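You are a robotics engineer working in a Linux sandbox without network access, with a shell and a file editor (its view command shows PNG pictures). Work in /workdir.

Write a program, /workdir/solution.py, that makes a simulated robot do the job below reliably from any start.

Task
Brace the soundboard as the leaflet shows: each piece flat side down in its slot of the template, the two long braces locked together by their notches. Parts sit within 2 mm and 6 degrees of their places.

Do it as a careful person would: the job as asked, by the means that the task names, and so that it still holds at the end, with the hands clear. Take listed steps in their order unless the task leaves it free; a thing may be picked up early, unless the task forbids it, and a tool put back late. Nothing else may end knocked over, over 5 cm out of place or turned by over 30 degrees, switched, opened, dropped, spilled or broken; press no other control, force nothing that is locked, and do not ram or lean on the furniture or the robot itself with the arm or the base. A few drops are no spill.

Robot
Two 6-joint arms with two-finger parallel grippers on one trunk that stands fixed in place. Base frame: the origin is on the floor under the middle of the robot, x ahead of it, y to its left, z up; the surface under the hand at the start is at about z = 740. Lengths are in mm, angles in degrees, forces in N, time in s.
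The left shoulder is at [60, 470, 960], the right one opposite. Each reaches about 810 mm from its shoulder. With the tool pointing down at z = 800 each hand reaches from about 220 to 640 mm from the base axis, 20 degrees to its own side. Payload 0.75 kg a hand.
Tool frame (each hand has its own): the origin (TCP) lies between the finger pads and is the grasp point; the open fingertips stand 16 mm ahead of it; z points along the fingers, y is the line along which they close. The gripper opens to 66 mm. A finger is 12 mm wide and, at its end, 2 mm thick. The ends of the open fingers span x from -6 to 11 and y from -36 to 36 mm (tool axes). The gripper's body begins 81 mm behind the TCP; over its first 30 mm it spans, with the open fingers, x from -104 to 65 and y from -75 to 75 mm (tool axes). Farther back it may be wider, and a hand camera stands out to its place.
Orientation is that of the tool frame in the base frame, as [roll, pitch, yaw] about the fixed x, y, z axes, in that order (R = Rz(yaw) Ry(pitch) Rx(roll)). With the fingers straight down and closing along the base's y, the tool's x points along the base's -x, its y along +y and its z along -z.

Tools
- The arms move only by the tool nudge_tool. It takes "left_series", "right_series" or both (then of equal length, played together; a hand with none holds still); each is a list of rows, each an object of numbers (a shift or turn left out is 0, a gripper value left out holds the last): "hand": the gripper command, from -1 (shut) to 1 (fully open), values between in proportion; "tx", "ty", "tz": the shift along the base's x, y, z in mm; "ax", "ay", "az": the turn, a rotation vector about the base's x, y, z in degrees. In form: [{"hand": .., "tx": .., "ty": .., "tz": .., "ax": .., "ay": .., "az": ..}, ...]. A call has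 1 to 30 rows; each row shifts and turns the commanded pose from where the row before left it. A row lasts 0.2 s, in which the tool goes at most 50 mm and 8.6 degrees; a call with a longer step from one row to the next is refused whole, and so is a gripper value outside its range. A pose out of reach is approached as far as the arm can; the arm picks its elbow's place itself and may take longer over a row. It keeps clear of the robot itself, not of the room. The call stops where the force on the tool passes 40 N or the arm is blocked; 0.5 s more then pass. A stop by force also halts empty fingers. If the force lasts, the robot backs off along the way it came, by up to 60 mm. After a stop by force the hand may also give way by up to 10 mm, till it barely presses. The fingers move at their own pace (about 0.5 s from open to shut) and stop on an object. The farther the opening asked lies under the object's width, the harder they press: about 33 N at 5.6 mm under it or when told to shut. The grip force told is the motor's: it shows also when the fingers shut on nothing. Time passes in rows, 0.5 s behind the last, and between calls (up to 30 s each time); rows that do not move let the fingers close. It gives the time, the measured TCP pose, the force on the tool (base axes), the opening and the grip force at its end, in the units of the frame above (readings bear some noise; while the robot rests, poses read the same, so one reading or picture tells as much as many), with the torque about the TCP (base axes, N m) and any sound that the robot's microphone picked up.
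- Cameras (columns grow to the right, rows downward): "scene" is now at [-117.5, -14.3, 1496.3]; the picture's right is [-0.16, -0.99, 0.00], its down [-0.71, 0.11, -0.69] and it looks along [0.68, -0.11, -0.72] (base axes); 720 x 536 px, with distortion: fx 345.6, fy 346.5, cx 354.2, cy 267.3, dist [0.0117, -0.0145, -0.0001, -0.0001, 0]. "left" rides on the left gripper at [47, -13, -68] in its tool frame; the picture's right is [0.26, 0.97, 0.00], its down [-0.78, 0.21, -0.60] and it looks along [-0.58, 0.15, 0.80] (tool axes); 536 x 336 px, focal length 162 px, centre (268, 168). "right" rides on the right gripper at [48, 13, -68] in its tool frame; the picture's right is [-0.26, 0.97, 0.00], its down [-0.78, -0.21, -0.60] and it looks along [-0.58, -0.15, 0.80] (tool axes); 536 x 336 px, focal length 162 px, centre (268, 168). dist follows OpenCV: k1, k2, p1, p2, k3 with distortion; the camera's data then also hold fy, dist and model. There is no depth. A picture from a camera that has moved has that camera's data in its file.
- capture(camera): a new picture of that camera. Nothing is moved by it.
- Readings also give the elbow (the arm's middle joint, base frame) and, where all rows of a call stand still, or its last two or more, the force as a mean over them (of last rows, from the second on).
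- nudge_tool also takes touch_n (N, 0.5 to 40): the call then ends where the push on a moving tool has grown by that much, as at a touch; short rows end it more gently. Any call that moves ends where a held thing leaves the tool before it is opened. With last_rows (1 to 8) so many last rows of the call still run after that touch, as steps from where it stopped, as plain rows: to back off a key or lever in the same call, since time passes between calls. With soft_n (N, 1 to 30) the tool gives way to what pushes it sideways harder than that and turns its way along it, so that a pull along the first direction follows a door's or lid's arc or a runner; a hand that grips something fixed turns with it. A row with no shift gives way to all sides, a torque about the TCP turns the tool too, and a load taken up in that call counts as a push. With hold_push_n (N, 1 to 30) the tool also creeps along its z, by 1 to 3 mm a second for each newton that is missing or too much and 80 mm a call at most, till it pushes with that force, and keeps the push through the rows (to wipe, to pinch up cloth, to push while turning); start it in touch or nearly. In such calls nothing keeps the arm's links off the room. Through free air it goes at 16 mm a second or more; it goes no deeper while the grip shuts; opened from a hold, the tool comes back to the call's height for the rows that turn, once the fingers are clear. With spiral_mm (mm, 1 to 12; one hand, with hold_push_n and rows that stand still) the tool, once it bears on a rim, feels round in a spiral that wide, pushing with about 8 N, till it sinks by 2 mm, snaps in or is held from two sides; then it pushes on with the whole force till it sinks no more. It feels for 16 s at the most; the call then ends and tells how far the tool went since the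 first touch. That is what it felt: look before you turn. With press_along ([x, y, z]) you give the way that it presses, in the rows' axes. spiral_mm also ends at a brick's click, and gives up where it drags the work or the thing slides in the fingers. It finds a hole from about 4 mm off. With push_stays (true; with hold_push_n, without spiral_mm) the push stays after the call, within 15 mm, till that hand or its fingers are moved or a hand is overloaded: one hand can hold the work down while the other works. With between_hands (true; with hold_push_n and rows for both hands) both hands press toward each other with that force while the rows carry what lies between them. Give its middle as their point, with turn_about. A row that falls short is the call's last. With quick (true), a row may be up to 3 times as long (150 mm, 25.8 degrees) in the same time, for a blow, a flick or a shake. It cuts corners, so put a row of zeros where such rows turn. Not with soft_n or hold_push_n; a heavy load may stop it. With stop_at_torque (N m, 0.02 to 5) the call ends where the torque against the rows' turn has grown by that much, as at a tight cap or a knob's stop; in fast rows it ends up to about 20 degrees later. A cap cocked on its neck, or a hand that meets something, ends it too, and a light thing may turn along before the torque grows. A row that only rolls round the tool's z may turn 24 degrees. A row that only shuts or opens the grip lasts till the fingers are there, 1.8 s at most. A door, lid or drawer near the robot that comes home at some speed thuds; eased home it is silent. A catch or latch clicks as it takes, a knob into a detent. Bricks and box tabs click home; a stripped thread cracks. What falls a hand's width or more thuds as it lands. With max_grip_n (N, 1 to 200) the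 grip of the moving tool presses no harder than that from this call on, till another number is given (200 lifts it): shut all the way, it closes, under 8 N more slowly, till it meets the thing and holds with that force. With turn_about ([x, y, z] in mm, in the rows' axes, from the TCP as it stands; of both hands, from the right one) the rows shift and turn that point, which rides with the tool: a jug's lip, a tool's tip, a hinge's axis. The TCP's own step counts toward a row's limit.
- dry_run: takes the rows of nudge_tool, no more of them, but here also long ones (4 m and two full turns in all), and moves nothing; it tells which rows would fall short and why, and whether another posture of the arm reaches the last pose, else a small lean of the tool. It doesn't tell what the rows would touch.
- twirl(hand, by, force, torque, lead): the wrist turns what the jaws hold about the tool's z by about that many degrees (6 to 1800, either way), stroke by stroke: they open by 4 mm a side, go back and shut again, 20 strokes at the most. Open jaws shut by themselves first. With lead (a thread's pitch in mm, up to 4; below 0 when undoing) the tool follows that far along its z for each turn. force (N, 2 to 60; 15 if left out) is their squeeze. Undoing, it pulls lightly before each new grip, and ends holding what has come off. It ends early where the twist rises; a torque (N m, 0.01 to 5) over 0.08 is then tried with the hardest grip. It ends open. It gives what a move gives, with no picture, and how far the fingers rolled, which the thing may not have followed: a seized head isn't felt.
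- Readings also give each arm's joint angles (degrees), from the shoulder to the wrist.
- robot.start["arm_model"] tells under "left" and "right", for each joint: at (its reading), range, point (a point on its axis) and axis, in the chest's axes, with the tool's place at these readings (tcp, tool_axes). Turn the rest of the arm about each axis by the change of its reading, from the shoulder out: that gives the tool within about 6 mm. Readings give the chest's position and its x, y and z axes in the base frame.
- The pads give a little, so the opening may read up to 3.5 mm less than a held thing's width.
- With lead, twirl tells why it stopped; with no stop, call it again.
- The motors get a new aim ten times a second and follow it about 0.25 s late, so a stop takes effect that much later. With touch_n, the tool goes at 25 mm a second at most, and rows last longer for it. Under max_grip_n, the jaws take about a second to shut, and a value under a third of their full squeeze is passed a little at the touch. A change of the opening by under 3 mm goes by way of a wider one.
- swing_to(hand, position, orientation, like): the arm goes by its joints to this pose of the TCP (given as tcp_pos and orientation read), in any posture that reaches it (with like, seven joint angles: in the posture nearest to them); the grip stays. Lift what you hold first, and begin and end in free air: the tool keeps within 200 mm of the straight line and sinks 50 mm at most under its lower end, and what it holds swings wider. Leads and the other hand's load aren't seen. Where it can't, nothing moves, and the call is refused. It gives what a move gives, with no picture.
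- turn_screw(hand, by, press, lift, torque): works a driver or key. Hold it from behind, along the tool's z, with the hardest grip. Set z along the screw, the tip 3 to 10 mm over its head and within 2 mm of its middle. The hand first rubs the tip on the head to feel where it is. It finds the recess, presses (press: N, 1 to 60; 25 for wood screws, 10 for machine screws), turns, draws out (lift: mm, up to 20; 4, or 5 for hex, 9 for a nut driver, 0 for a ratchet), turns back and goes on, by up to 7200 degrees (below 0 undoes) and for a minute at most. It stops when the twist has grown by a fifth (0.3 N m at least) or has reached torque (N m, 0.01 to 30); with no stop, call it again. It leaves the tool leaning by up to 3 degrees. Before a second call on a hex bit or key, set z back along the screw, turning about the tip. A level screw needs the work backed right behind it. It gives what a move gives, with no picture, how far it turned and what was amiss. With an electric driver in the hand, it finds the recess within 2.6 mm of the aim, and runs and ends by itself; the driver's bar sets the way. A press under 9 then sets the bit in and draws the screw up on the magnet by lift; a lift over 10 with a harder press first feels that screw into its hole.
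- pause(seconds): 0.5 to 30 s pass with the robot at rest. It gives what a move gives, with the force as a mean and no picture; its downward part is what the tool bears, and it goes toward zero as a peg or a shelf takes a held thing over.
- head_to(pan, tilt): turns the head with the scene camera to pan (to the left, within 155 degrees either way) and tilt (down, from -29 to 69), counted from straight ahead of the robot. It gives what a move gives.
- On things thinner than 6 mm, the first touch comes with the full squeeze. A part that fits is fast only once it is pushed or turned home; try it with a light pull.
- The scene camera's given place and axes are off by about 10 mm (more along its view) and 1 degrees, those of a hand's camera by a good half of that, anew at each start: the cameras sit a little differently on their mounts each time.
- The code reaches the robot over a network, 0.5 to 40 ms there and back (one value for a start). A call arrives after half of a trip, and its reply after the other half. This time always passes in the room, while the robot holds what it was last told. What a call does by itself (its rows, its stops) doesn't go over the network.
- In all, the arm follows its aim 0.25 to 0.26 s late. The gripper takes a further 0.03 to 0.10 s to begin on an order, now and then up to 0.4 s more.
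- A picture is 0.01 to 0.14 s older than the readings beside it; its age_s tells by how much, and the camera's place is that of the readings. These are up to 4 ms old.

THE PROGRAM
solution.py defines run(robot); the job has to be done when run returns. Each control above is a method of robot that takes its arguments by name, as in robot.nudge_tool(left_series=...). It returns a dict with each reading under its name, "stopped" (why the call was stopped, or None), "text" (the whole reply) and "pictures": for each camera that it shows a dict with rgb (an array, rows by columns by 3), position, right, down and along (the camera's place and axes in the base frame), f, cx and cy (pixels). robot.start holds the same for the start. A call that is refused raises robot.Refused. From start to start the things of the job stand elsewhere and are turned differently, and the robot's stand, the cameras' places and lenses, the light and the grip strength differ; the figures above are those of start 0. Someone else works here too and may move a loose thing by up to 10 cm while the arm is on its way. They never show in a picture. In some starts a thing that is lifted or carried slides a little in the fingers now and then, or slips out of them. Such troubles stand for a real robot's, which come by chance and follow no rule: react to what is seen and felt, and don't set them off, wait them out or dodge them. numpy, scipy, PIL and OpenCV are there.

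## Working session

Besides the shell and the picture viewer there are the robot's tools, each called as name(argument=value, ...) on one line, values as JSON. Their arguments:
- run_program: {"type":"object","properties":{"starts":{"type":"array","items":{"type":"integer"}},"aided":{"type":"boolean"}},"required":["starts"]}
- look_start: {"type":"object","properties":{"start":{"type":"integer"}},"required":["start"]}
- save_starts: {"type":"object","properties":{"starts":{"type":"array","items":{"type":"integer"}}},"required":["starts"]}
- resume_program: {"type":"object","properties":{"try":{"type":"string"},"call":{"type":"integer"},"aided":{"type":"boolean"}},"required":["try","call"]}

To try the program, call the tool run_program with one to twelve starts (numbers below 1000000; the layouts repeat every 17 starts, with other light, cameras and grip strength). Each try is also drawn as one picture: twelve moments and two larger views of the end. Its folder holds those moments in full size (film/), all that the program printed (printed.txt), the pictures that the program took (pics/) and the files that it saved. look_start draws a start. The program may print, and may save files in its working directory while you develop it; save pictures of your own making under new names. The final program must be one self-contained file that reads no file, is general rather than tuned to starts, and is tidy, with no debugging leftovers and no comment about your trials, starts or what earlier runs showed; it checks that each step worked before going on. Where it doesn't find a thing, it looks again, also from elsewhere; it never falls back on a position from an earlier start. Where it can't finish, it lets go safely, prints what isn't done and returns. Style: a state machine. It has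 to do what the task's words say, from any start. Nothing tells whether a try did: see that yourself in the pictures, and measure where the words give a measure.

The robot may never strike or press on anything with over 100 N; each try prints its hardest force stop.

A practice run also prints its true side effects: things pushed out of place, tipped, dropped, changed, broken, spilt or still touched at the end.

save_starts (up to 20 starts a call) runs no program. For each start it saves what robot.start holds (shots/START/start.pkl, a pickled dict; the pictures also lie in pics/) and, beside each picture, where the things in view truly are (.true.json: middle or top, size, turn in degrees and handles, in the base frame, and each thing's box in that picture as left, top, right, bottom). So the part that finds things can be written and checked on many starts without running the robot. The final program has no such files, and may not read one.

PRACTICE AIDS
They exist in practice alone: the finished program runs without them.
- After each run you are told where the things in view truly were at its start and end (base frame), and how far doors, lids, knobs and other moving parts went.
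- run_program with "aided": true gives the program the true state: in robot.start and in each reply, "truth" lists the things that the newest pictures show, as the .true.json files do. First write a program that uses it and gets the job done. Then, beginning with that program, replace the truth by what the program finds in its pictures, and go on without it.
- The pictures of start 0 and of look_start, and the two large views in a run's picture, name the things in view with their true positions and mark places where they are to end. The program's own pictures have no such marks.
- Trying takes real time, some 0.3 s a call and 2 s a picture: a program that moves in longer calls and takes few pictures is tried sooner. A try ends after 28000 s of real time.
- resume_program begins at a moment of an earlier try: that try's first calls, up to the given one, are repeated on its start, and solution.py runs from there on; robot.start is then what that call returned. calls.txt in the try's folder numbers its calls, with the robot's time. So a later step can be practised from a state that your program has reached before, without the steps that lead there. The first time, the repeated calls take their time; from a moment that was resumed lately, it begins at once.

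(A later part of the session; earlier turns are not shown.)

```bash
cd /workdir; cat src/i_rig.py src/j_plan.py src/l_job.py
```

```text
# ----------------------------------------------------------------------------
# The robot as a whole: looking, and finding a way through the air
# ----------------------------------------------------------------------------

TRAVEL_GAP = 20.0
HANDS_APART = 28.0
PARKED = {side: tool_pose((270, -455 * sign, 1030), 0) for side, sign in SIDE.items()}
DRAWING_IN = np.array([0, -0.9, 1, 0, -0.1, 0])
# Stations over the template, as seen from a shoulder: bearing, radius, height, heading, pitch, lean
OVERVIEWS = ((-9, 500, 830, 0, 10, 0), (9, 500, 830, 0, 10, 0), (0, 600, 830, 0, 20, 0))
LESSONS = ((0, 560, 900, 0, 10, 0), (-12, 620, 860, 0, 25, 0), (10, 540, 840, -60, 0, -10),
           (-10, 540, 840, 60, 0, 10), (0, 660, 830, 0, 35, 0), (0, 470, 900, 0, 15, 15), (0, 570, 830, 140, 0, 0))


class Rig:
    def __init__(self, robot):
        self.robot, self.reading = robot, robot.start
        self.arms = [Arm(self, side) for side in SIDE]
        self.template = self.ground = self.scene = self.first_scene = None
        self.pieces = []

    def call(self, name, **arguments):
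        """Use one of the robot's controls; what it says where it stopped early."""
        try:
            self.reading = getattr(self.robot, name)(**arguments)
        except self.robot.Refused as refusal:
            raise Trouble(f"{name} was refused: {refusal}")
        return self.reading["stopped"]

    def other(self, arm):
        return self.arms[arm is self.arms[0]]

    def nearest(self, point):
        return min(self.arms, key=lambda arm: norm(point - shoulder(arm.side)))

    def standing(self, without=None):
        held = [arm.load for arm in self.arms]
        return [piece for piece in self.pieces if piece is not without and piece not in held]

    def neighbours(self, piece):
        return [other for other in self.standing(piece) if norm((other.pose - piece.pose)[:3, 3]) < 250]

    def relief(self, without=None):
        return Relief(self.ground, self.standing(without))

    # Looking

    def look_over_bench(self):
        """A picture of the whole bench with the arms out of the way; False where the template doesn't show."""
        for arm in self.arms:
            self.park(arm)
        picture = self.robot.capture(camera="scene")["pictures"]["scene"]
        if self.template:
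            scene = View("scene", picture, self.scene.pose, self.scene.spread, self.gains)
        else:
            scene = View("scene", picture, given_pose(picture), None)
            self.template = Template.search(scene)
            if not self.template:
                return False
            self.gains = self.template.gains(scene)
            scene.balance(self.gains)
            self.first_scene = scene
        scene.hidden = shadow(scene, self.arms[0].parts() + self.arms[1].parts())
        self.scene, self.ground = scene, Ground(self.template, scene, self.first_scene)
        return True

    def blind_spots(self, camera, arm, tool, opening):
        return shadow(camera, [apply(tool, part) for part in finger_parts(opening)] + self.other(arm).parts())

    def look(self, arm):
        """A view of a hand's camera, set right by the template where that shows."""
        picture = self.robot.capture(camera=arm.side)["pictures"][arm.side]
        view = View(arm.side, picture, arm.camera_at(arm.q), arm.camera_spread())
        view.q = arm.q
        view.hidden = self.blind_spots(view, arm, arm.tool_at(arm.q), arm.opening)
        view.covered = shadow(view, [apply(piece.pose, piece.shape.corners) for piece in self.standing()]
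                              + [apply(each.pose @ each.hold, each.load.shape.corners) for each in self.arms if each.load])
        self.template.filled = [piece.slot for piece in self.pieces if piece.slot]
        if self.template.locate(view, 3 if len(arm.sightings) < 4 else 1):
            arm.learn(view)
        self.ground.carve(view)
        return view

    def tour(self, arm, stations):
        """Views of the template from those stations that the arm can get to."""
        foot = shoulder(arm.side) * [1, 1, 0]
        toward = np.arctan2(*(self.template.pose[:3, 3] - foot)[1::-1]) / DEG
        views = []
        self.park(self.other(arm))
        for bearing, radius, height, heading, pitch, lean in stations:
            tip = foot + apply(turn("z", toward + bearing), [radius, 0, height])
            path = self.route(arm, tool_pose(tip, toward + heading * SIDE[arm.side], pitch, lean), self.relief(), 30)
            if path:
                arm.move(path)
                views.append(self.look(arm))
        return views

    def calibrate(self, arm):
        views = self.tour(arm, LESSONS)
        if len(arm.sightings) < 3:
            raise Trouble(f"the {arm.side} hand's camera doesn't find the template")
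        arm.find_fingertips(views)

    def view_of(self, arm, piece, spread, suits=lambda camera: True):
        """Look at a piece from the place that tells most about it, among those that suit; None if there is none."""
        shape, pose, others = piece.shape, piece.pose, self.neighbours(piece)
        relief, points, other_arm, choices = self.relief(), arm.points(), self.other(arm).solid(), []
        middle, foot = apply(pose, shape.high * [0, 0, 0.6]), shoulder(arm.side)
        for heading in np.arctan2(*(middle - foot)[1::-1]) / DEG + np.arange(-120, 121, 24):
            for pitch, aside in ((0, 20), (15, 25), (30, 20), (32, 28)):
                for distance in np.array([0, 40, 90, 150]) + max(100, 0.45 * shape.length):
                    tool = tool_pose((0, 0, 0), heading, pitch)
                    sight = (tool @ turn("y", -aside))[:3, 2]
                    tool = shift(*middle - distance * sight - (tool @ arm.mount())[:3, 3]) @ tool
                    camera = Camera(self.robot.start["pictures"][arm.side], tool @ arm.mount())
                    if (arm.joints(tool, 2) is not None and relief.over(relief.near, apply(tool, points)).min() > 14
                            and other_arm.query(apply(tool, points))[0].min() > HANDS_APART):
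                        camera.hidden = self.blind_spots(camera, arm, tool, arm.opening)
                        if suits(camera):
                            choices.append((shape.doubt(camera, pose, spread, others), tool))
                        break
        for _, tool in sorted(choices, key=lambda choice: choice[0]):
            path = self.route(arm, tool, relief)
            if path:
                arm.move(path)
                return self.look(arm)
        return None

    # Moving

    def route(self, arm, pose, relief, least=-np.inf):
        """Joint readings that lead up, across and down to a pose; None where there is no way."""
        arm.correction = np.eye(4)
        start, goal, points, other_arm = arm.q, arm.joints(pose, -4), arm.points(), self.other(arm).solid()
        if goal is None or relief.over(relief.near, apply(pose, points)).min() < least:
            return None

        def apart(q):
            near = np.r_[apply(arm.tool_at(q), points[::4]), filled(arm_parts(arm.side, q)[0], (8, 3, 3))]
            return min(other_arm.query(near, distance_upper_bound=HANDS_APART)[0].min(), HANDS_APART)

        ways = []
        for drawn_in in (0, 10, 22, 36):
            across = detour(start, goal, drawn_in)
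            lifts = [TRAVEL_GAP - relief.over(relief.near, apply(arm.tool_at(q), points)).min() for q in across]
            lifts = ndimage.uniform_filter1d(ndimage.maximum_filter1d(np.maximum(lifts, 0), 5), 5)
            ways.append((lifts.max() + 2 * drawn_in, across, lifts))
        closest = min(apart(start) - 3, apart(goal) - 3, HANDS_APART - 4)
        for _, across, lifts in sorted(ways, key=first):
            path = ([arm.lifted(start, lifts[0] * part) for part in eased(int(lifts[0] / 9 + 1.9))]
                    + [arm.lifted(q, lift) for q, lift in zip(across, lifts)]
                    + [arm.lifted(goal, lifts[-1] * (1 - part)) for part in eased(int(lifts[-1] / 7 + 1.9))])
            if lifts.max() < 150 and all(q is not None and apart(q) > max(closest, 8) for q in path):
                return path
        return None

    def travel(self, arm, pose):
        path = self.route(arm, pose, self.relief())
        if not path:
            raise Trouble(f"the {arm.side} arm finds no way")
        arm.move(path)

    def park(self, arm):
        """Take an arm out of the way; where it finds no way, the other goes first, or it draws in."""
        if not self.ground:
            arm.swing(arm.joints(PARKED[arm.side]))
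            return
        for mover in (arm, self.other(arm), arm):
            if norm((arm.pose - PARKED[arm.side])[:3, 3]) < 50:
                return
            path = None if mover.load and mover is not arm else self.route(mover, PARKED[mover.side], self.relief())
            if path:
                mover.move(path)
        if not path:
            arm.move([arm.q + part * 15 * DRAWING_IN for part in eased(8)])
            self.travel(arm, PARKED[arm.side])


def detour(start, goal, drawn_in):
    """Joint readings from start to goal; the arm draws in by so many degrees before it goes across."""
    corners = [start, *(q + drawn_in * min(1, max(0, 130 - q[2]) / 50) * DRAWING_IN for q in (start, goal)), goal]
    lengths = np.r_[0, np.cumsum(abs(np.diff(corners, axis=0)).max(1) + 1e-6)]
    along = np.r_[0, eased(int(lengths[-1] / 4) + 3)] * lengths[-1]
    path = np.array([np.interp(along, lengths, joint) for joint in np.transpose(corners)]).T
    return np.vstack([start, ndimage.uniform_filter1d(path, 3, axis=0)[1:-1], goal])


# ----------------------------------------------------------------------------
# Choosing a hand and a grip. What one grip can't carry to its slot is set down
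# on the way, where either hand can take it again.
# ----------------------------------------------------------------------------

TAKING_GAP, NARROW_GAP, LEAVING_GAP = 13.0, 8.0, 5.0
THIN_DIP = 12.0
RELAY_COST = 3.0

# The tool's pose in the piece's frame before the fingers close, their opening, and their lean against the piece
Approach = namedtuple("Approach", "tool opening lean")
# The slot is None for a stop on the way; the goal is the piece's pose there, and lean is left when it is let go
Move = namedtuple("Move", "grip approach slot goal lean")


class Grip:
    """How a hand holds a piece: the tool's pose in the piece's frame."""

    def __init__(self, arm, shape, along, heading, pitch):
        self.arm, self.shape, self.along, self.heading, self.pitch = arm, shape, along, heading, pitch
        self.tip = np.array([along, 0, (1.2 if shape.thin else 5.5) + 5 * abs(np.sin(pitch * DEG))])
        self.pose = tool_pose(self.tip, heading, pitch)
        self.cost = ((pitch - 8) / 28) ** 2 + (along / ((0.5 if shape.thin else 0.2) * shape.length)) ** 2

    def approach(self, skew, lean, gap):
        """A piece may be taken askew: the closing fingers bring it into line."""
        width = self.shape.width
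        deeper = shift(z=-self.shape.thin * width / 2 * abs(np.tan(lean * DEG)))
        tool = deeper @ shift(*self.tip) @ turn("z", skew) @ turn("x", lean) @ shift(*-self.tip) @ self.pose
        return Approach(tool, round((width + 17 * abs(np.sin(skew * DEG))) / np.cos(skew * DEG) + gap), lean)


def tipped(shape, lean=0.0, pitch=0.0):
    """A piece tipped onto the edge or the corner that the two turns bring down."""
    corner = np.array([np.sign(pitch) * shape.length / 2, -np.sign(lean) * shape.width / 2, 0])
    return shift(*corner) @ turn("x", lean) @ turn("y", pitch) @ shift(*-corner)


def dips(shape, tool, last_lean):
    """The leans and pitches that bring one corner of a held piece down first."""
    lean = 8.0 if shape.notch == "down" else np.arctan((2.0 if shape.thin else 1.3) / (shape.width - 1.6)) / DEG
    leans = [np.sign(last_lean) * max(lean, abs(last_lean))] if last_lean else [lean, -lean]
    if shape.thin:
        levers = [(end, shape.length / 2 - end * apply(tool, FINGERTIP)[0]) for end in (1, -1)]
        pitches = [end * np.arcsin(THIN_DIP / lever) / DEG for end, lever in levers if lever > 0.33 * shape.length]
    else:
        pitches = np.array([1, -1]) * (0.01 if shape.notch == "down" else 2) / shape.length / DEG
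    return [(lean, pitch) for lean in leans for pitch in pitches]


class Planner:
    """Finds the cheapest next move of a piece toward a slot."""

    def __init__(self, rig, piece, slot):
        self.rig, self.piece, self.slot = rig, piece, slot
        self.shape = shape = piece.shape
        self.relief = rig.relief(piece)
        alongs = ((-40, -20, 0) if shape.notch else (0,) if shape.length < 60
                  else (-30, -20, -10, 0, 10, 20, 30) if shape.thin else (-24, -12, 0, 12, 24))
        self.grips = [Grip(arm, shape, along, heading, pitch) for arm in rig.arms for along in alongs
                      for heading in (0, 180) for pitch in (-24, -12, 0, 10, 20, 28, 35, 41, 46, 50)]
        self.leaving = shape.width + LEAVING_GAP
        self.goals = [rig.template.slot(slot) @ turn("z", yaw) for yaw in ((0,) if shape.notch else (0, 180))]
        self.ends = {grip: self.inserting(grip) for grip in self.grips}

    def awkwardness(self, arm, tool, opening, slack=0.5):
        """The cost of a pose of the tool; the fingertips may be planned into what is known by the slack."""
        room, relief = arm.solve(tool)[1], self.relief
        if room < 1:
            return np.inf
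        fingers, wider = (apply(tool, finger_points(opening + more)) for more in (0, 6))
        over_body = relief.over(relief.near, apply(tool, body_points(arm.side))).min()
        if relief.over(relief.known, fingers).min() < -slack or over_body < 5:
            return np.inf
        crowded = (relief.over(relief.likely, fingers) < -0.5).sum() + 0.5 * (relief.over(relief.likely, wider) < -0.5).sum()
        return 6 / room + 8 / over_body + (0.08 if self.shape.thin else 0.02) * crowded

    def taking(self, grip, pose, square=False):
        """The least cost of taking the piece at a pose, and the approach for it."""
        shape, roll = self.shape, np.arcsin(pose[2, 1]) / DEG
        skews = (0, -15, 15, -30, 30, -45, 45) if shape.length < 60 and not square else (0,)
        leans = (0,) if shape.thin or square else (0, -10, 10, -18, 18, -25, 25)
        if shape.thin and abs(roll) > 25:
            leans = (-0.45 * roll, -0.6 * roll)
        best = np.inf, None
        for cost, skew, lean, gap in sorted(((skew / 25) ** 2 + (lean / 10) ** 2 + extra, skew, lean, gap) for skew in skews
                                            for lean in leans for gap, extra in ((TAKING_GAP, 0), (NARROW_GAP, 2))):
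            if cost < best[0]:
                approach = grip.approach(skew, lean, gap)
                slack = (shape.height - 2.2 if shape.thin else 0.5) + 0.15 * abs(lean)
                cost += self.awkwardness(grip.arm, pose @ approach.tool, approach.opening, slack)
                best = min(best, (cost, approach), key=first)
        return best

    def inserting(self, grip):
        """The least cost of putting the piece in its slot, the goal, and the lean that it takes."""
        shape, best = self.shape, (np.inf, None, 0)
        for lean in (0, -8, 8, -14, 14, -20, 20, -26, 26) if shape.length < 60 else (0,):
            for goal in self.goals:
                for way in dips(shape, grip.pose, 0) if shape.thin else [(lean, 0)]:
                    cost = (lean / 7) ** 2 + (way[1] / 20) ** 2
                    if cost < best[0]:
                        cost += self.awkwardness(grip.arm, goal @ tipped(shape, *way) @ grip.pose, self.leaving)
                        best = min(best, (cost, goal, lean), key=first)
        return best

    def resting_places(self):
        """Poses on the bench before the board, or on the template, where the piece would lie flat."""
        shape, ground = self.shape, self.rig.ground
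        for x in range(-200, 121, 40):
            for y in (-190, -120, -90, -60):
                for yaw in range(0, 360 if shape.notch else 180, 45):
                    pose = self.rig.template.pose @ flat_pose(x, y, 0, yaw)
                    cells = ground.cells(apply(pose, shape.bulk * (1 + 5 / shape.high)))
                    heights = self.relief.likely[cells] - SLOT_DEPTH * ground.slots[cells]
                    top = heights.max()
                    if (top in (BENCH_Z, FLOOR_Z + SLOT_DEPTH) and ground.bench[cells].all()
                            and (heights == top).mean() > (0.75 if shape.thin else 0.99)):
                        yield raised(pose, top - FLOOR_Z)

    def stops(self, takes):
        """The moves to a resting place with one of these (cost, grip, approach), and their costs as far as the slot."""
        onward = [grip for grip in self.grips if self.ends[grip][0] < np.inf]
        for place in self.resting_places():
            rest = min((grip.cost + self.ends[grip][0] + self.taking(grip, place, True)[0] for grip in onward), default=np.inf)
            for cost, grip, approach in takes if rest < np.inf else []:
                cost += RELAY_COST + rest + self.awkwardness(grip.arm, place @ grip.pose, self.leaving)
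                yield cost, Move(grip, approach, None, place, 0)

    def best(self, shunned=()):
        """The cost and the move, or None for it; shunned are grips that have failed."""
        takes, moves = [], [(np.inf, None)]
        for grip in self.grips:
            cost, approach = self.taking(grip, self.piece.pose)
            if cost < np.inf:
                cost += grip.cost + sum(1 + 2 * (other.along == grip.along) for other in shunned
                                        if other.arm is grip.arm and abs(other.along - grip.along) < 15)
                takes.append((cost, grip, approach))
                if not (self.shape.thin and approach.lean):
                    moves.append((cost + self.ends[grip][0], Move(grip, approach, self.slot, *self.ends[grip][1:])))
        if min(map(first, moves)) > RELAY_COST + min(map(first, takes), default=np.inf):
            moves += self.stops(takes)
        return min(moves, key=first)

    def aside(self, move):
        """The move that sets the piece down from the grip in which it is held, or None."""
        return min([(np.inf, None), *self.stops([(0, move.grip, move.approach)])], key=first)[1]


# ----------------------------------------------------------------------------
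# The job, as a state machine: each state does one step and names the next
# ----------------------------------------------------------------------------

MOST_EFFORT = 16
MOST_ATTEMPTS = 4
MOST_REVIEWS = 3


class Job:
    def __init__(self, robot):
        self.rig = Rig(robot)
        self.piece = self.move = self.last_place = None
        self.effort = self.attempts = self.reviews = 0
        self.shunned = []

    def run(self):
        state = self.prepare
        while state:
            try:
                state = state()
            except (Trouble, np.linalg.LinAlgError) as trouble:
                print(f"Setback: {trouble}")
                self.effort += 1
                if isinstance(trouble, Lost) and self.piece in self.rig.standing():
                    self.forget(self.piece)
                state = self.recover if self.effort < MOST_EFFORT + 6 else None
        print("Not done: " + ", ".join(self.open_slots()) if self.open_slots() else "All pieces are in their slots.")

    def open_slots(self):
        return [name for name in SLOTS if all(piece.slot != name for piece in self.rig.pieces)]

    def forget(self, piece):
        self.rig.pieces.remove(piece)
        self.last_place = piece.pose[:3, 3]

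    def unexplained(self):
        places = self.rig.ground.places()
        for piece in self.rig.pieces:
            places = beside(piece, places)
        return places

    def take_stock(self):
        missing = Counter(kind for kind, *_ in SLOTS.values()) - Counter(piece.kind for piece in self.rig.pieces)
        self.rig.pieces += survey(self.rig.scene, list(missing.elements()), self.unexplained())

    # The states

    def prepare(self):
        rig = self.rig
        if not rig.look_over_bench():
            raise Trouble("the template doesn't show")
        self.take_stock()
        for arm in rig.arms:
            rig.calibrate(arm)
        return self.survey

    def survey(self):
        self.piece = None
        self.rig.look_over_bench()
        self.take_stock()
        return self.choose if self.open_slots() else self.review

    def choose(self):
        """Of the pieces for the next slot, one that has been moved already, or else the handiest."""
        rig, slot = self.rig, self.open_slots()[0]
        pieces = [piece for piece in rig.pieces if piece.kind == SLOTS[slot][0] and not piece.slot]
        if not pieces:
            return self.search
        pieces = [piece for piece in pieces if piece.handled] or pieces
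        self.piece = min(pieces, key=lambda piece: Planner(rig, piece, slot).best()[0]) if pieces[1:] else pieces[0]
        return self.examine

    def search(self):
        kind, found = SLOTS[self.open_slots()[0]][0], list(heaps(self.unexplained()))
        if self.last_place is not None:
            found.sort(key=lambda places: np.linalg.norm(places - self.last_place, axis=1).min())
        for places in found:
            piece = Piece(kind, shift(*places.mean(0)))
            if hunt(self.rig, piece, places):
                self.rig.pieces.append(piece)
                self.piece = piece
                return self.plan
        self.effort += 3
        raise Trouble(f"the {kind} isn't to be found")

    def examine(self):
        rig, piece = self.rig, self.piece
        if not piece.shape.thin:
            examine(rig, piece)
        elif not hunt(rig, piece, rig.ground.about(piece.pose[:3, 3], 28)):
            raise Lost(piece)
        return self.plan if piece.kind == SLOTS[self.open_slots()[0]][0] else self.choose

    def plan(self):
        self.move = Planner(self.rig, self.piece, self.open_slots()[0]).best(self.shunned)[1]
        if not self.move:
            raise Trouble(f"no hand can bring the {self.piece.kind} to its slot")
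        return self.take

    def take(self):
        self.effort += 1
        if self.effort > MOST_EFFORT:
            return self.finish
        self.shunned.append(self.move.grip)
        take(self.rig, self.piece, self.move)
        self.shunned.pop()
        self.piece.handled, self.attempts = True, 0
        return self.insert if self.move.slot else self.set_down

    def set_down(self):
        set_down(self.rig, self.move.grip.arm, self.move.goal)
        return self.survey

    def insert(self):
        self.attempts += 1
        if not Insertion(self.rig, self.move, self.attempts - 1).run():
            raise Trouble(f"the {self.piece.kind} didn't go in")
        let_go(self.move.grip.arm, self.move.goal)
        return self.check

    def check(self):
        rig, piece = self.rig, self.piece
        if not seated(rig, piece, [rig.look(arm) for arm in rig.arms]):
            print(f"Setback: the {piece.kind} isn't seated")
            return self.plan
        piece.slot = self.move.slot
        self.effort, self.shunned, self.last_place = 0, [], None
        return self.survey

    def review(self):
        """Make sure that nothing has been knocked out of its slot."""
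        rig = self.rig
        self.reviews += 1
        views = [view for arm in rig.arms for view in rig.tour(arm, OVERVIEWS)]
        for self.piece in list(rig.pieces):
            piece, slot = self.piece, self.piece.slot
            piece.slot = None
            if not seated(rig, piece, views):
                print(f"Setback: the {piece.kind} has left its slot")
                return self.plan if self.reviews < MOST_REVIEWS else self.finish
            piece.slot = slot
        return self.finish

    def recover(self):
        """Lift the hands off the work, and go on from what they hold."""
        rig = self.rig
        for arm in rig.arms:
            if arm.load and not arm.grips(arm.load.shape):
                arm.load.pose = arm.pose @ arm.hold
                self.forget(arm.load)
                arm.load = None
            if not arm.load and arm.opening < 5:
                arm.set_fingers(8)
            if arm.pose[2, 3] < FLOOR_Z + 45:
                arm.rise(22)
            if not arm.load:
                arm.set_fingers(FULLY_OPEN)
        if any(arm.load for arm in rig.arms):
            again = self.move.slot and self.attempts < MOST_ATTEMPTS and self.effort < MOST_EFFORT
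            return self.insert if again else self.put_aside
        if self.effort > MOST_EFFORT:
            return self.finish
        return self.survey if all(arm.fingertips for arm in rig.arms) else self.prepare

    def put_aside(self):
        """Set down a piece that doesn't go in from this grip; at worst, right where it is."""
        rig, arm = self.rig, self.move.grip.arm
        self.shunned.append(self.move.grip)
        move = Planner(rig, self.piece, self.open_slots()[0]).aside(self.move) if self.move.slot else None
        if not move:
            pose, relief = arm.pose @ arm.hold, rig.relief()
            pose = flat_pose(*pose[:3, 3], yaw_of(pose))
            move = self.move._replace(slot=None, goal=raised(pose, -relief.over(relief.known, apply(pose, self.piece.shape.bulk)).min()))
        self.move = move
        return self.set_down

    def finish(self):
        self.effort = max(self.effort, MOST_EFFORT + 1)
        for arm in self.rig.arms:
            self.rig.park(arm)
        return None


def run(robot):
    Job(robot).run()
```

```bash
cd /workdir; cat src/h_bench.py src/f_piece.py src/e_solid.py
```

```text
# ----------------------------------------------------------------------------
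# The bench: what stands on it, and how high
# ----------------------------------------------------------------------------

REST_HEIGHT = 14.0
TALL = 1200.0
LEAFLET_SLOPE = 2.0


class Ground:
    """A map of heights about the template. What no view shows as bare bench counts as a low thing."""

    CELL = 2.0

    def __init__(self, template, scene, first_scene):
        x, y = template.pose[:2, 3]
        self.area = (x - 400, x + 440, y - 800, y + 800)
        self.xs, self.ys = lattice(self.area, self.CELL)
        local = apply(inverse(template.pose), self.points(0))
        self.bare = self.within(local, (-550, 550, -150, 150), 0) & (abs(local[..., 0]) > 290)
        self.bare, seen = self.shows_bench(scene)
        self.board = self.within(local, BOARD_BOX, 1)
        wide = ndimage.binary_opening(self.bare, iterations=4)
        near, left, right = self.xs[wide].min(), self.ys[wide].max(), self.ys[wide].min()
        self.bench = (self.xs > near) & (self.ys < left) & (self.ys > right)
        self.fixed = np.where(self.board, BOARD_Z, BENCH_Z)
        self.fixed[self.painted(apply(template.pose, outline(90)[0]))] = FLOOR_Z + SLOT_DEPTH
        self.slots = np.any([self.painted(apply(template.slot(name), np.array(
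            [[-1, -1, 0], [1, -1, 0], [1, 1, 0], [-1, 1, 0]]) * [length / 2, width / 2, 0]))
            for name, (*_, length, width) in SLOTS.items()], 0)
        self.slots |= np.hypot(local[..., 0] - SOUND_HOLE[0], local[..., 1]) < SOUND_HOLE[1] + 2
        pixels = scene.project(self.points(self.fixed))
        change = np.log(blurred(scene.raw, 0.8) + 20) - np.log(blurred(first_scene.raw, 0.8) + 20)
        change = abs(sample(change - np.median(change, (0, 1)), pixels)).max(-1)
        self.changed = self.board & (change > 0.1) & scene.sees(pixels)
        things = ndimage.binary_opening(self.bench & seen & ~self.bare & ~self.within(local, BOARD_BOX, 12), iterations=6)
        labels = ndimage.label(things)[0]
        self.upright = things & np.isin(labels, labels[-30:])
        for label in np.unique(labels[self.upright]):
            self.fixed = np.maximum(self.fixed, self.leaning(labels == label))
        self.fixed[self.ys < right - 25] = TALL
        self.fixed[self.ys > left + 60] = BENCH_Z + 120

    def leaning(self, hidden):
        """The heights of a thing that hides these cells and leans back from its foot, as the leaflet does."""
        columns = np.flatnonzero(hidden.any(0))
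        middle = columns[len(columns) // 5:len(columns) - len(columns) // 5]
        slant, foot = np.polyfit(self.ys[0, middle], self.xs[hidden.argmax(0)[middle], 0], 1)
        behind, aside = self.xs - slant * self.ys - foot, self.ys + slant * self.xs
        ends = aside[hidden & (behind < 25)]
        over = (behind > -4) & (aside > ends.min() - 4) & (aside < ends.max() + 4)
        return np.where(over, np.minimum(BENCH_Z + 30 + LEAFLET_SLOPE * behind, TALL), BENCH_Z)

    def points(self, z):
        return np.dstack([self.xs, self.ys, 0 * self.xs + z])

    @staticmethod
    def within(points, area, margin):
        x, y = points[..., 0], points[..., 1]
        return (x > area[0] - margin) & (x < area[1] + margin) & (y > area[2] - margin) & (y < area[3] + margin)

    def shows_bench(self, view):
        """Which cells have the colour of those that are taken for bare, and which cells show at all."""
        pixels = view.project(self.points(BENCH_Z + 1))
        seen, rgb = view.sees(pixels), sample(blurred(view.raw, 0.8), pixels)
        warmth = (rgb[..., 0] + 1) / (rgb[..., 1] + 1)
        known = warmth[seen & self.bare]
        return seen & (warmth < (1.16 * np.percentile(known, 30) if len(known) > 200 else 0)), seen

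    def carve(self, view):
        self.bare |= self.shows_bench(view)[0] & (np.hypot(self.xs - view.eye[0], self.ys - view.eye[1]) < 250)

    def cells(self, points):
        cells = np.round((points[..., :2] - [self.area[0], self.area[2]]) / self.CELL).astype(int)
        return tuple(np.clip(cells[..., axis], 0, self.xs.shape[axis] - 1) for axis in (0, 1))

    def painted(self, corners):
        mask = np.zeros(self.xs.shape, np.uint8)
        cv2.fillPoly(mask, [np.int32(np.stack(self.cells(corners)[::-1], -1))], 1)
        return mask > 0

    def cluttered(self):
        return self.bench & ~self.bare & ~self.board & ~ndimage.binary_dilation(self.upright, iterations=3)

    def about(self, point, radius):
        """Places round a point, at the height of what is under it."""
        places = self.points(self.fixed[self.cells(point)])[::2, ::2].reshape(-1, 3)
        return places[np.linalg.norm(places[:, :2] - point[:2], axis=1) < radius]

    def places(self):
        """Where the middle of a loose piece may be."""
        cells = ndimage.binary_dilation(self.cluttered() | self.changed, iterations=2)
        return self.points(self.fixed)[cells & self.bench & (self.fixed < BENCH_Z + 20)]


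class Relief:
    """The heights of what is known, and of what may be there, with these pieces standing about."""

    def __init__(self, ground, pieces):
        self.ground, self.known = ground, ground.fixed.copy()
        for piece in pieces:
            points = apply(piece.pose, piece.shape.skin)
            np.maximum.at(self.known, ground.cells(points), points[:, 2])
        self.likely = np.maximum(self.known, BENCH_Z + REST_HEIGHT * ground.cluttered())
        self.near = ndimage.maximum_filter(self.likely, 11)

    def over(self, heights, points):
        """How far each point is above these heights."""
        return points[:, 2] - heights[self.ground.cells(points)]


def stances(kind):
    """How a piece may lie on the bench or, if it is thin, on the rest."""
    if kind == "flat neck brace":
        return [np.eye(4), shift(z=REST_HEIGHT)]
    if kind != "bridge plate":
        return [np.eye(4)]
    return ([shift(z=z) for z in (0, 6, REST_HEIGHT)] + [shift(z=10) @ turn("y", tilt) for tilt in (-14, 14)]
            + [shift(z=abs(tilt) / 4) @ turn("x", tilt) for tilt in (-45, -22, 22, 45)])


def survey(scene, kinds, places):
    """The pieces of these kinds that show in the scene. Long ones go first, and leave their places to no other."""
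    found = []
    for kind in sorted(set(kinds), key=lambda kind: (kind == "bridge plate", -SHAPES[kind].length, kind)):
        shape, wanted = SHAPES[kind], kinds.count(kind)
        for pose, merit in candidates(shape, [scene], places, stances(kind)[:2], wanted + 2) if len(places) else []:
            if wanted and merit > 0.45 and (abs(apply(inverse(pose), places)[:, :2]) < 4).all(1).any():
                found.append(Piece(kind, pose))
                places = beside(found[-1], places)
                wanted -= 1
    return found


def beside(piece, places):
    return places[(abs(apply(inverse(piece.pose), places)[:, :2]) > piece.shape.high[:2] + 7).any(1)]


def heaps(places):
    """The places in clusters of a hand's size at most, the largest first."""
    places = places[(np.round(places[:, :2] / Ground.CELL) % 2 == 0).all(1)]
    while len(places):
        tree = cKDTree(places)
        crowds = tree.query_ball_point(places, 20, return_length=True)
        if crowds.max() < 15:
            return
        middle = places[np.argmax(crowds * tree.query_ball_point(places, 80, return_length=True))]
        near = np.linalg.norm(places - middle, axis=1) < 110
        yield places[near]
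        places = places[~near]


# ----------------------------------------------------------------------------
# The pieces. A piece's frame lies in the middle of its flat side; x runs along
# it (to the notch, where it has one) and z up. It is known by the outline of
# its upper face, which is the brightest thing about.
# ----------------------------------------------------------------------------

NOTCH_WIDTH, NOTCH_DEPTH = 9.0, 8.0


class Shape:
    """A bar whose upper face follows a profile of (x, height)."""

    def __init__(self, width, profile, notch=None):
        self.profile = np.array(profile, float)
        length, self.height = 2 * self.profile[-1, 0], self.profile[:, 1].max()
        self.length, self.width, self.notch = length, width, notch
        self.high = np.array([length / 2, width / 2, self.height])
        self.low = self.high * [-1, -1, 0]
        self.corners = box(self.low, self.high)
        self.bulk = filled(self.corners, (int(length / 6), 3, 2))
        self.thin = bool(self.height < 8)
        x, y = np.reshape(np.meshgrid(np.linspace(-0.5, 0.5, int(length)) * length,
                                      np.linspace(-0.5, 0.5, int(width) + 6) * width), (2, -1))
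        self.skin = np.c_[x, y, self.top(x)]
        along = np.linspace(1.5 - length / 2, length / 2 - 1.5, int(np.clip(length / 2, 24, 110)))
        if notch == "up":
            along = along[abs(along - NOTCH_AT) > NOTCH_WIDTH / 2 + 1.5]
        across = np.linspace(1.3 - width / 2, width / 2 - 1.3, max(5, int(width / 2)))
        rims = [(along, sign * width / 2, (0, sign)) for sign in (1, -1)]
        rims += [(sign * length / 2, across, (sign, 0)) for sign in (1, -1)]
        x, y, ox, oy = np.hstack([np.broadcast_arrays(x, y, *out) for x, y, out in rims])
        rise = (self.top(0.999 * x + 0.01) - self.top(0.999 * x - 0.01)) / 0.02
        self.points = np.c_[x, y, self.top(x)]
        self.faces = unit(np.c_[-rise, 0 * x, 1 + 0 * x])
        self.outwards = unit(np.c_[ox, oy, ox * rise])
        self.tangents = np.cross(self.faces, self.outwards)
        self.at_end = ox != 0
        # For the coarse search: two to four stretches of each side, and the two ends
        stretches = 4 if length > 150 else 2
        group = np.where(self.at_end, 2 * stretches + (ox > 0), (x / length + 0.5) * stretches // 1 + stretches * (oy > 0))
        self.coarse = np.array([np.flatnonzero(group == g)[np.linspace(0, (group == g).sum() - 1, 5).round().astype(int)]
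                                for g in range(2 * stretches + 2)])

    def top(self, x):
        return np.interp(x, *self.profile.T)

    def showing(self, view, pose, others):
        """The outline's points that ought to show past the other pieces: their numbers, pixels and normals."""
        points, axes = apply(pose, self.points), pose[:3, :3].T
        pixels, normals, scale = view.normals(points, self.tangents @ axes, self.outwards @ axes)
        rays = unit(apply(inverse(pose), view.eye) - self.points)
        keep = ((rays * self.faces).sum(1) > 0.15) & view.sees(pixels)
        keep &= scale * np.where(self.at_end, self.length, self.width) > 2.2
        for other in others:
            back = inverse(other.pose)
            keep &= ~behind_box(other.shape.low - 0.5, other.shape.high + 0.5, apply(back, view.eye), apply(back, points))
        return np.flatnonzero(keep), pixels[keep], normals[keep]

    def contrast(self, view, poses, blur=0.0):
        """For each pose and each stretch of the outline: how far it is paler inside than out, and how much shows."""
        index = self.coarse.ravel()
        step = max(1.3, (1.4 + blur) * norm(poses[0, :3, 3] - view.eye) / view.focal[0])
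        inward = np.minimum(step, np.where(self.at_end, 6, self.width / 2))[index, None]
        points = np.vstack([self.points[index] - inward * self.outwards[index],
                            self.points[index] + (step + 0.5) * self.outwards[index]])
        local = inverse(view.pose) @ poses
        pixels = view.lens(points @ local[:, :3, :3].transpose(0, 2, 1) + local[:, None, :3, 3])
        pale, woody, seen = sample(view.layers(blur), pixels).reshape(len(poses), 2, -1, 3).transpose(3, 1, 0, 2)
        rays = unit(local[:, :3, 3])
        facing = -(rays[:, :, None] * local[:, :3, :3]).sum(1) @ self.faces[index].T
        shows = seen.min(0) * ramp(facing, 0.05, 0.25)
        value = np.tanh((pale[0] - pale[1]) / 0.3)
        value = np.minimum(value, value * woody[0]) * shows
        return [part.reshape(len(poses), -1, 5).mean(2) for part in (value, shows)]

    def merit(self, views, poses, blur=0.0):
        """How well each pose explains the views, from below 0 up to 1."""
        value, shows = np.sum([self.contrast(view, poses, blur) for view in views], axis=0)
        stretches = (value + 0.3 * 0.25) / (shows + 0.25)
        return 0.6 * stretches.mean(1) + 0.4 * stretches.min(1)

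    def blur(self, spread):
        """How unsure the places of the piece's corners are with this spread of its pose, in mm."""
        levers = np.array([self.high[1:].max(), self.high[0], self.high[0]])
        return norm(np.sqrt(np.diag(spread)) * np.r_[1, 1, 1, DEG * levers])

    def doubt(self, camera, pose, spread, others):
        """The blur that would be left after one more view."""
        index, _, normals = self.showing(camera, pose, others)
        slope = camera.slopes(apply(pose, self.points[index]), normals, pose)
        return self.blur(np.linalg.inv(slope.T @ slope / 1.5 ** 2 + np.linalg.inv(spread)))

    def match(self, view, pose, reach, others):
        """The numbers of the outline's points that are found, where, the normals, and how many ought to show."""
        index, pixels, normals = self.showing(view, pose, others)
        places = np.arange(-reach - 1.5, reach + 1.51, 0.25)
        green = sample(view.rgb[..., 1], pixels[:, None] + places[:, None] * normals[:, None])
        bright = np.maximum(green[:, :-12], green[:, 2:-10])
        brightest = bright.max(1, keepdims=True, initial=1)
        fall = (green[:, 4:-8] - green[:, 8:-4]) * ramp(bright / brightest, 0.65, 0.92)
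        place, height = strongest_step(fall, places[6:-6], reach)
        found = height > 7
        return index[found], (pixels + place[:, None] * normals)[found], normals[found], len(index)


def tapered(length, height, taper=1.0, end=None):
    half, end = length / 2, end or height
    return (-half, end), (taper - half, height), (half - taper, height), (half, end)


LONG_PROFILE = ((-146, 4), (-98.5, 12.1), (-59.5, 10), (-13.5, 16), (96, 16), (146, 4))
SHAPES = {
    "bridge plate": Shape(32, tapered(84, 4.4)),
    "notched long brace": Shape(8, LONG_PROFILE, "up"),
    "lapped long brace": Shape(8, LONG_PROFILE, "down"),
    "long tone bar": Shape(8, tapered(196, 13, 42, 4)),
    "short tone bar": Shape(8, tapered(140, 13, 39, 4)),
    "finger brace": Shape(7, tapered(44, 11, 12.4, 4)),
    "flat neck brace": Shape(18, tapered(120, 6)),
    "thick cross bar": Shape(11, tapered(170, 17, 42, 7)),
}


def notch_pixels(camera, pose):
    """Two lines along a long brace: past where a notch on top would show, and past where one below would."""
    side, along = np.sign(apply(inverse(pose), camera.eye)[1]), NOTCH_AT + np.arange(-15, 15.1)
    return camera.project(apply(pose, [[(x, y, z) for x in along] for y, z in ((-2 * side, 16), (4 * side, 2.5))]))


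def notch_contrasts(view, pose):
    """How far the colour changes on each of those lines."""
    return [max(min(norm(colours[i - 2:i + 3].mean(0) - colours[i + k - 2:i + k + 3].mean(0)) for k in (-8, 8))
                for i in range(11, 20)) for colours in np.log(sample(view.rgb, notch_pixels(view, pose)) + 5)]


class Piece:
    """A piece, where it was last seen, and the slot that it has been put in."""

    def __init__(self, kind, pose):
        self.kind, self.pose, self.slot = kind, pose, None
        self.views, self.told_apart, self.handled = [], False, False

    @property
    def shape(self):
        return SHAPES[self.kind]


def candidates(shape, views, places, stances, count):
    """Likely poses of a piece, best first, with their merits. Its middle is over one of the places."""
    view, poses = views[0], []
    pale, woody, seen = view.layers(0).transpose(2, 0, 1)
    across = 2 * int((shape.width + 16) * view.focal[0] / norm(places.mean(0) - view.eye)) + 3
    standing_out = (pale - cv2.erode(blurred(pale, 1), np.ones((across, across))) > 0.3) & (woody > 0.4)
    possible = cv2.dilate((standing_out | (seen < 0.5)).astype(np.float32), np.ones((2, 2)))
    spine = np.linspace(-0.42, 0.42, 9) * shape.length
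    spine = np.c_[spine, 0 * spine, shape.top(spine)]
    for stance in stances:
        middles = places[sample(possible, view.project(places + [0, 0, apply(stance, spine[4])[2]])) > 0.5]
        for yaw in np.arange(0, 360 if shape.notch else 180, min(8, 400 / shape.length)):
            turned = turn("z", yaw) @ stance
            keep = sample(possible, view.project(middles[:, None] + apply(turned, spine))).mean(1) > 0.85
            poses.append(np.tile(turned, (keep.sum(), 1, 1)))
            poses[-1][:, :3, 3] += middles[keep]
    poses = np.concatenate(poses)
    blur = 2 if len(stances) > 2 else 0
    merits = np.concatenate([shape.merit(views, poses[i:i + 4000], blur) for i in range(0, len(poses), 4000)] + [[]])
    found = []
    while len(found) < count and len(poses) and merits.max() > 0.1:
        best = poses[np.argmax(merits)]
        free = 1.0 if blur else 0.002
        spread = spread_of(2, 1.5, 3 * free, 8 * free, 5 * free, 200 / shape.length)
        found.append(settle(shape, views, best, spread, (2, 2, 1, 1, 1, 0, 0, 0) if blur else (0, 0, 0, 0)))
        near = inverse(best) @ poses
        apart = (abs(near[:, :2, 3]) > [0.3 * shape.length, 8]).any(1) | (abs(near[:, 1, 1]) < 0.94)
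        poses, merits = poses[apart], merits[apart]
    return sorted(found, key=lambda entry: -entry[1])


def settle(shape, views, pose, spread, blurs=(3, 3, 2, 2, 1, 1, 0, 0, 0), seed=0):
    """The best pose about a given one, and its merit. The spread is in the piece's own axes."""
    step = anneal(lambda steps, blur: shape.merit(views, pose @ twists(steps), blur), spread, blurs, seed)
    pose = pose @ twist(step)
    return pose, float(shape.merit(views, pose[None])[0])


class Fit:
    """A piece's pose fitted to the edges in some views, whose own poses may give a little."""

    def __init__(self, shape, views, start, prior, spread, others=(), reaches=(3, 2, 1.5, 1.5)):
        self.shape, self.pose, self.views = shape, start, [copy.copy(view) for view in views]
        size = 6 + 7 * len(views)
        known = block_diag(np.linalg.inv(spread), *[block_diag(np.linalg.inv(view.spread), 25) for view in views])
        swell = np.zeros(len(views))
        for reach in reaches:
            matches = [shape.match(view, self.pose, reach, others) for view in self.views]
            for _ in range(2):
                misses, slopes = zip(*[self.misses(i, *match[:3], swell[i], size) for i, match in enumerate(matches)])
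                miss, slope = np.concatenate(misses), np.vstack(slopes)
                weight = 1 / (1 + (3 * miss / reach) ** 2) ** 2 / 0.4 ** 2
                state = np.concatenate([offset(prior, self.pose)] + [
                    np.r_[offset(given.pose, view.pose), s] for given, view, s in zip(views, self.views, swell)])
                scatter = np.linalg.inv((slope.T * weight) @ slope + known)
                step = -scatter @ (slope.T @ (weight * miss) + known @ state)
                self.pose = self.pose @ twist(step[:6])
                for view, part in zip(self.views, step[6:].reshape(-1, 7)):
                    view.pose = view.pose @ twist(part[:6])
                swell += step[12::7]
        self.spread = scatter[:6, :6]
        self.strain = float(state @ known @ state)
        self.hits = [match[0][abs(miss) < 0.6] for match, miss in zip(matches, misses)]
        self.shown = [match[3] for match in matches]
        self.share = sum(map(len, self.hits)) / max(sum(self.shown), 10)
        self.worth = self.share - 0.004 * self.strain

    def misses(self, number, index, pixels, normals, swell, size):
        view = self.views[number]
        points = apply(self.pose, self.shape.points[index])
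        miss = ((view.project(points) - pixels) * normals).sum(1)
        slope = np.zeros((len(index), size))
        slope[:, :6] = view.slopes(points, normals, self.pose)
        slope[:, 6 + 7 * number:12 + 7 * number] = -view.slopes(points, normals, view.pose)
        slope[:, 12 + 7 * number] = 1
        return miss + swell, slope


# ----------------------------------------------------------------------------
# The shape of a hand and its arm, in convex parts
# ----------------------------------------------------------------------------

MOUNT = {"left": twist([47.7, -12.6, -68, -31.13, -23.97, 72.44]),
         "right": twist([47.5, 12.6, -67, -25.67, -33.37, 100.8])}
FINGERTIP = np.array([3.0, 0.0, 17.1])
PAD_GAP = 0.33
# Cuts through a finger: z, least x, greatest x, thickness
FINGER_END = ((17.1, -1.95, 7.9, 1.9), (2.1, -4.4, 11.2, 7.6))
FINGER = (FINGER_END[0], (-34, -12, 17.5, 27), (-45, -18, 27, 29), (-81, -22, 24, 24))


def box(low, high):
    return np.array([[x, y, z] for x in (low[0], high[0]) for y in (low[1], high[1]) for z in (low[2], high[2])], float)


def finger_part(cuts, opening, sign):
    return np.array([[x, sign * (opening / 2 + PAD_GAP + y), z]
                     for z, x0, x1, thickness in cuts for x in (x0, x1) for y in (0, thickness)])


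def finger_parts(opening):
    return [finger_part(cuts, opening, sign) for cuts in zip(FINGER, FINGER[1:]) for sign in (1, -1)]


def body_parts(side):
    return [box((-104, -75, -135), (65, 75, -81)), box((-45, -45, -230), (45, 45, -135)),
            apply(MOUNT[side], box((-21, -21, -25), (21, 21, 0)))]


def arm_parts(side, q):
    _, elbow, wrist, _ = links(side, q)
    return [apply(elbow, box((-45, -40, -45), (FOREARM + 20, 40, 45))),
            apply(elbow @ turn("y", 90 - q[2]), box((-ELBOW_OFFSET - 40, -55, -UPPER_ARM), (0, 55, 20)))]


def filled(corners, counts):
    """A lattice of points through a part with eight corners."""
    points = corners.reshape(2, 2, 2, 3)
    for axis, count in enumerate(counts):
        points = np.linspace(points.take(0, axis), points.take(1, axis), count, axis=axis)
    return points.reshape(-1, 3)


@lru_cache(maxsize=200)
def finger_points(opening):
    return np.vstack([filled(finger_part(FINGER_END, opening, sign), (6, 5, 2)) for sign in (1, -1)]
                     + [filled(part, (6, 4, 3)) for part in finger_parts(opening)[:4]])


@lru_cache(maxsize=2)
def body_points(side):
    return np.vstack([filled(part, (3, 7, 2) if i else (14, 12, 2)) for i, part in enumerate(body_parts(side))])


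def shadow(view, parts):
    """The pixels that these parts, given in the base frame, may cover."""
    mask = np.zeros(view.hidden.shape, np.uint8)
    for corners in parts:
        local = apply(inverse(view.pose), filled(corners, (6, 6, 6)))
        local = local[local[:, 2] > 3]
        if len(local) > 2:
            cv2.fillConvexPoly(mask, cv2.convexHull(np.int32(view.lens(local) * 8 - 4)), 1, shift=3)
    return cv2.dilate(mask, np.ones((5, 5))).astype(np.float32)


def fingertip_edges(view, opening, reach):
    """Points of the fingertips' outline, where a view posed in the tool's frame shows them, and the normals."""
    found = []
    for sign in (1, -1):
        corners = finger_part(FINGER_END, opening, sign)
        pixels = view.project(corners)
        hull = ConvexHull(pixels).vertices
        for a, b in zip(hull, np.roll(hull, -1)):
            length = norm(pixels[b] - pixels[a])
            if min(a, b) > 3 or a ^ b not in (1, 2, 4) or length < 5:
                continue
            points = corners[a] + np.linspace(0.2, 0.8, int(length / 2))[:, None] * (corners[b] - corners[a])
            normal = (pixels[b] - pixels[a])[::-1] * [1, -1] / length
            places = np.arange(-reach - 1, reach + 1.01, 0.25)
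            green = sample(view.rgb[..., 1], view.project(points)[:, None] + places[:, None] * normal)
            place, height = strongest_step(green[:, 4:] - green[:, :-4], places[2:-2], reach)
            found += [(p, view.project(p) + d * normal, normal) for p, d in zip(points[height > 8], place[height > 8])]
    return [np.array(column) for column in zip(*found)] if len(found) > 15 else None


def behind_box(low, high, eye, points):
    """Whether a box lies between the eye and each point, all in the box's frame."""
    rays = points - eye
    cuts = (np.array([low, high])[:, None] - eye) / np.where(abs(rays) < 1e-9, 1e-9, rays)
    return np.maximum(cuts.min(0).max(1), 0) < np.minimum(cuts.max(0).min(1), 1)
```

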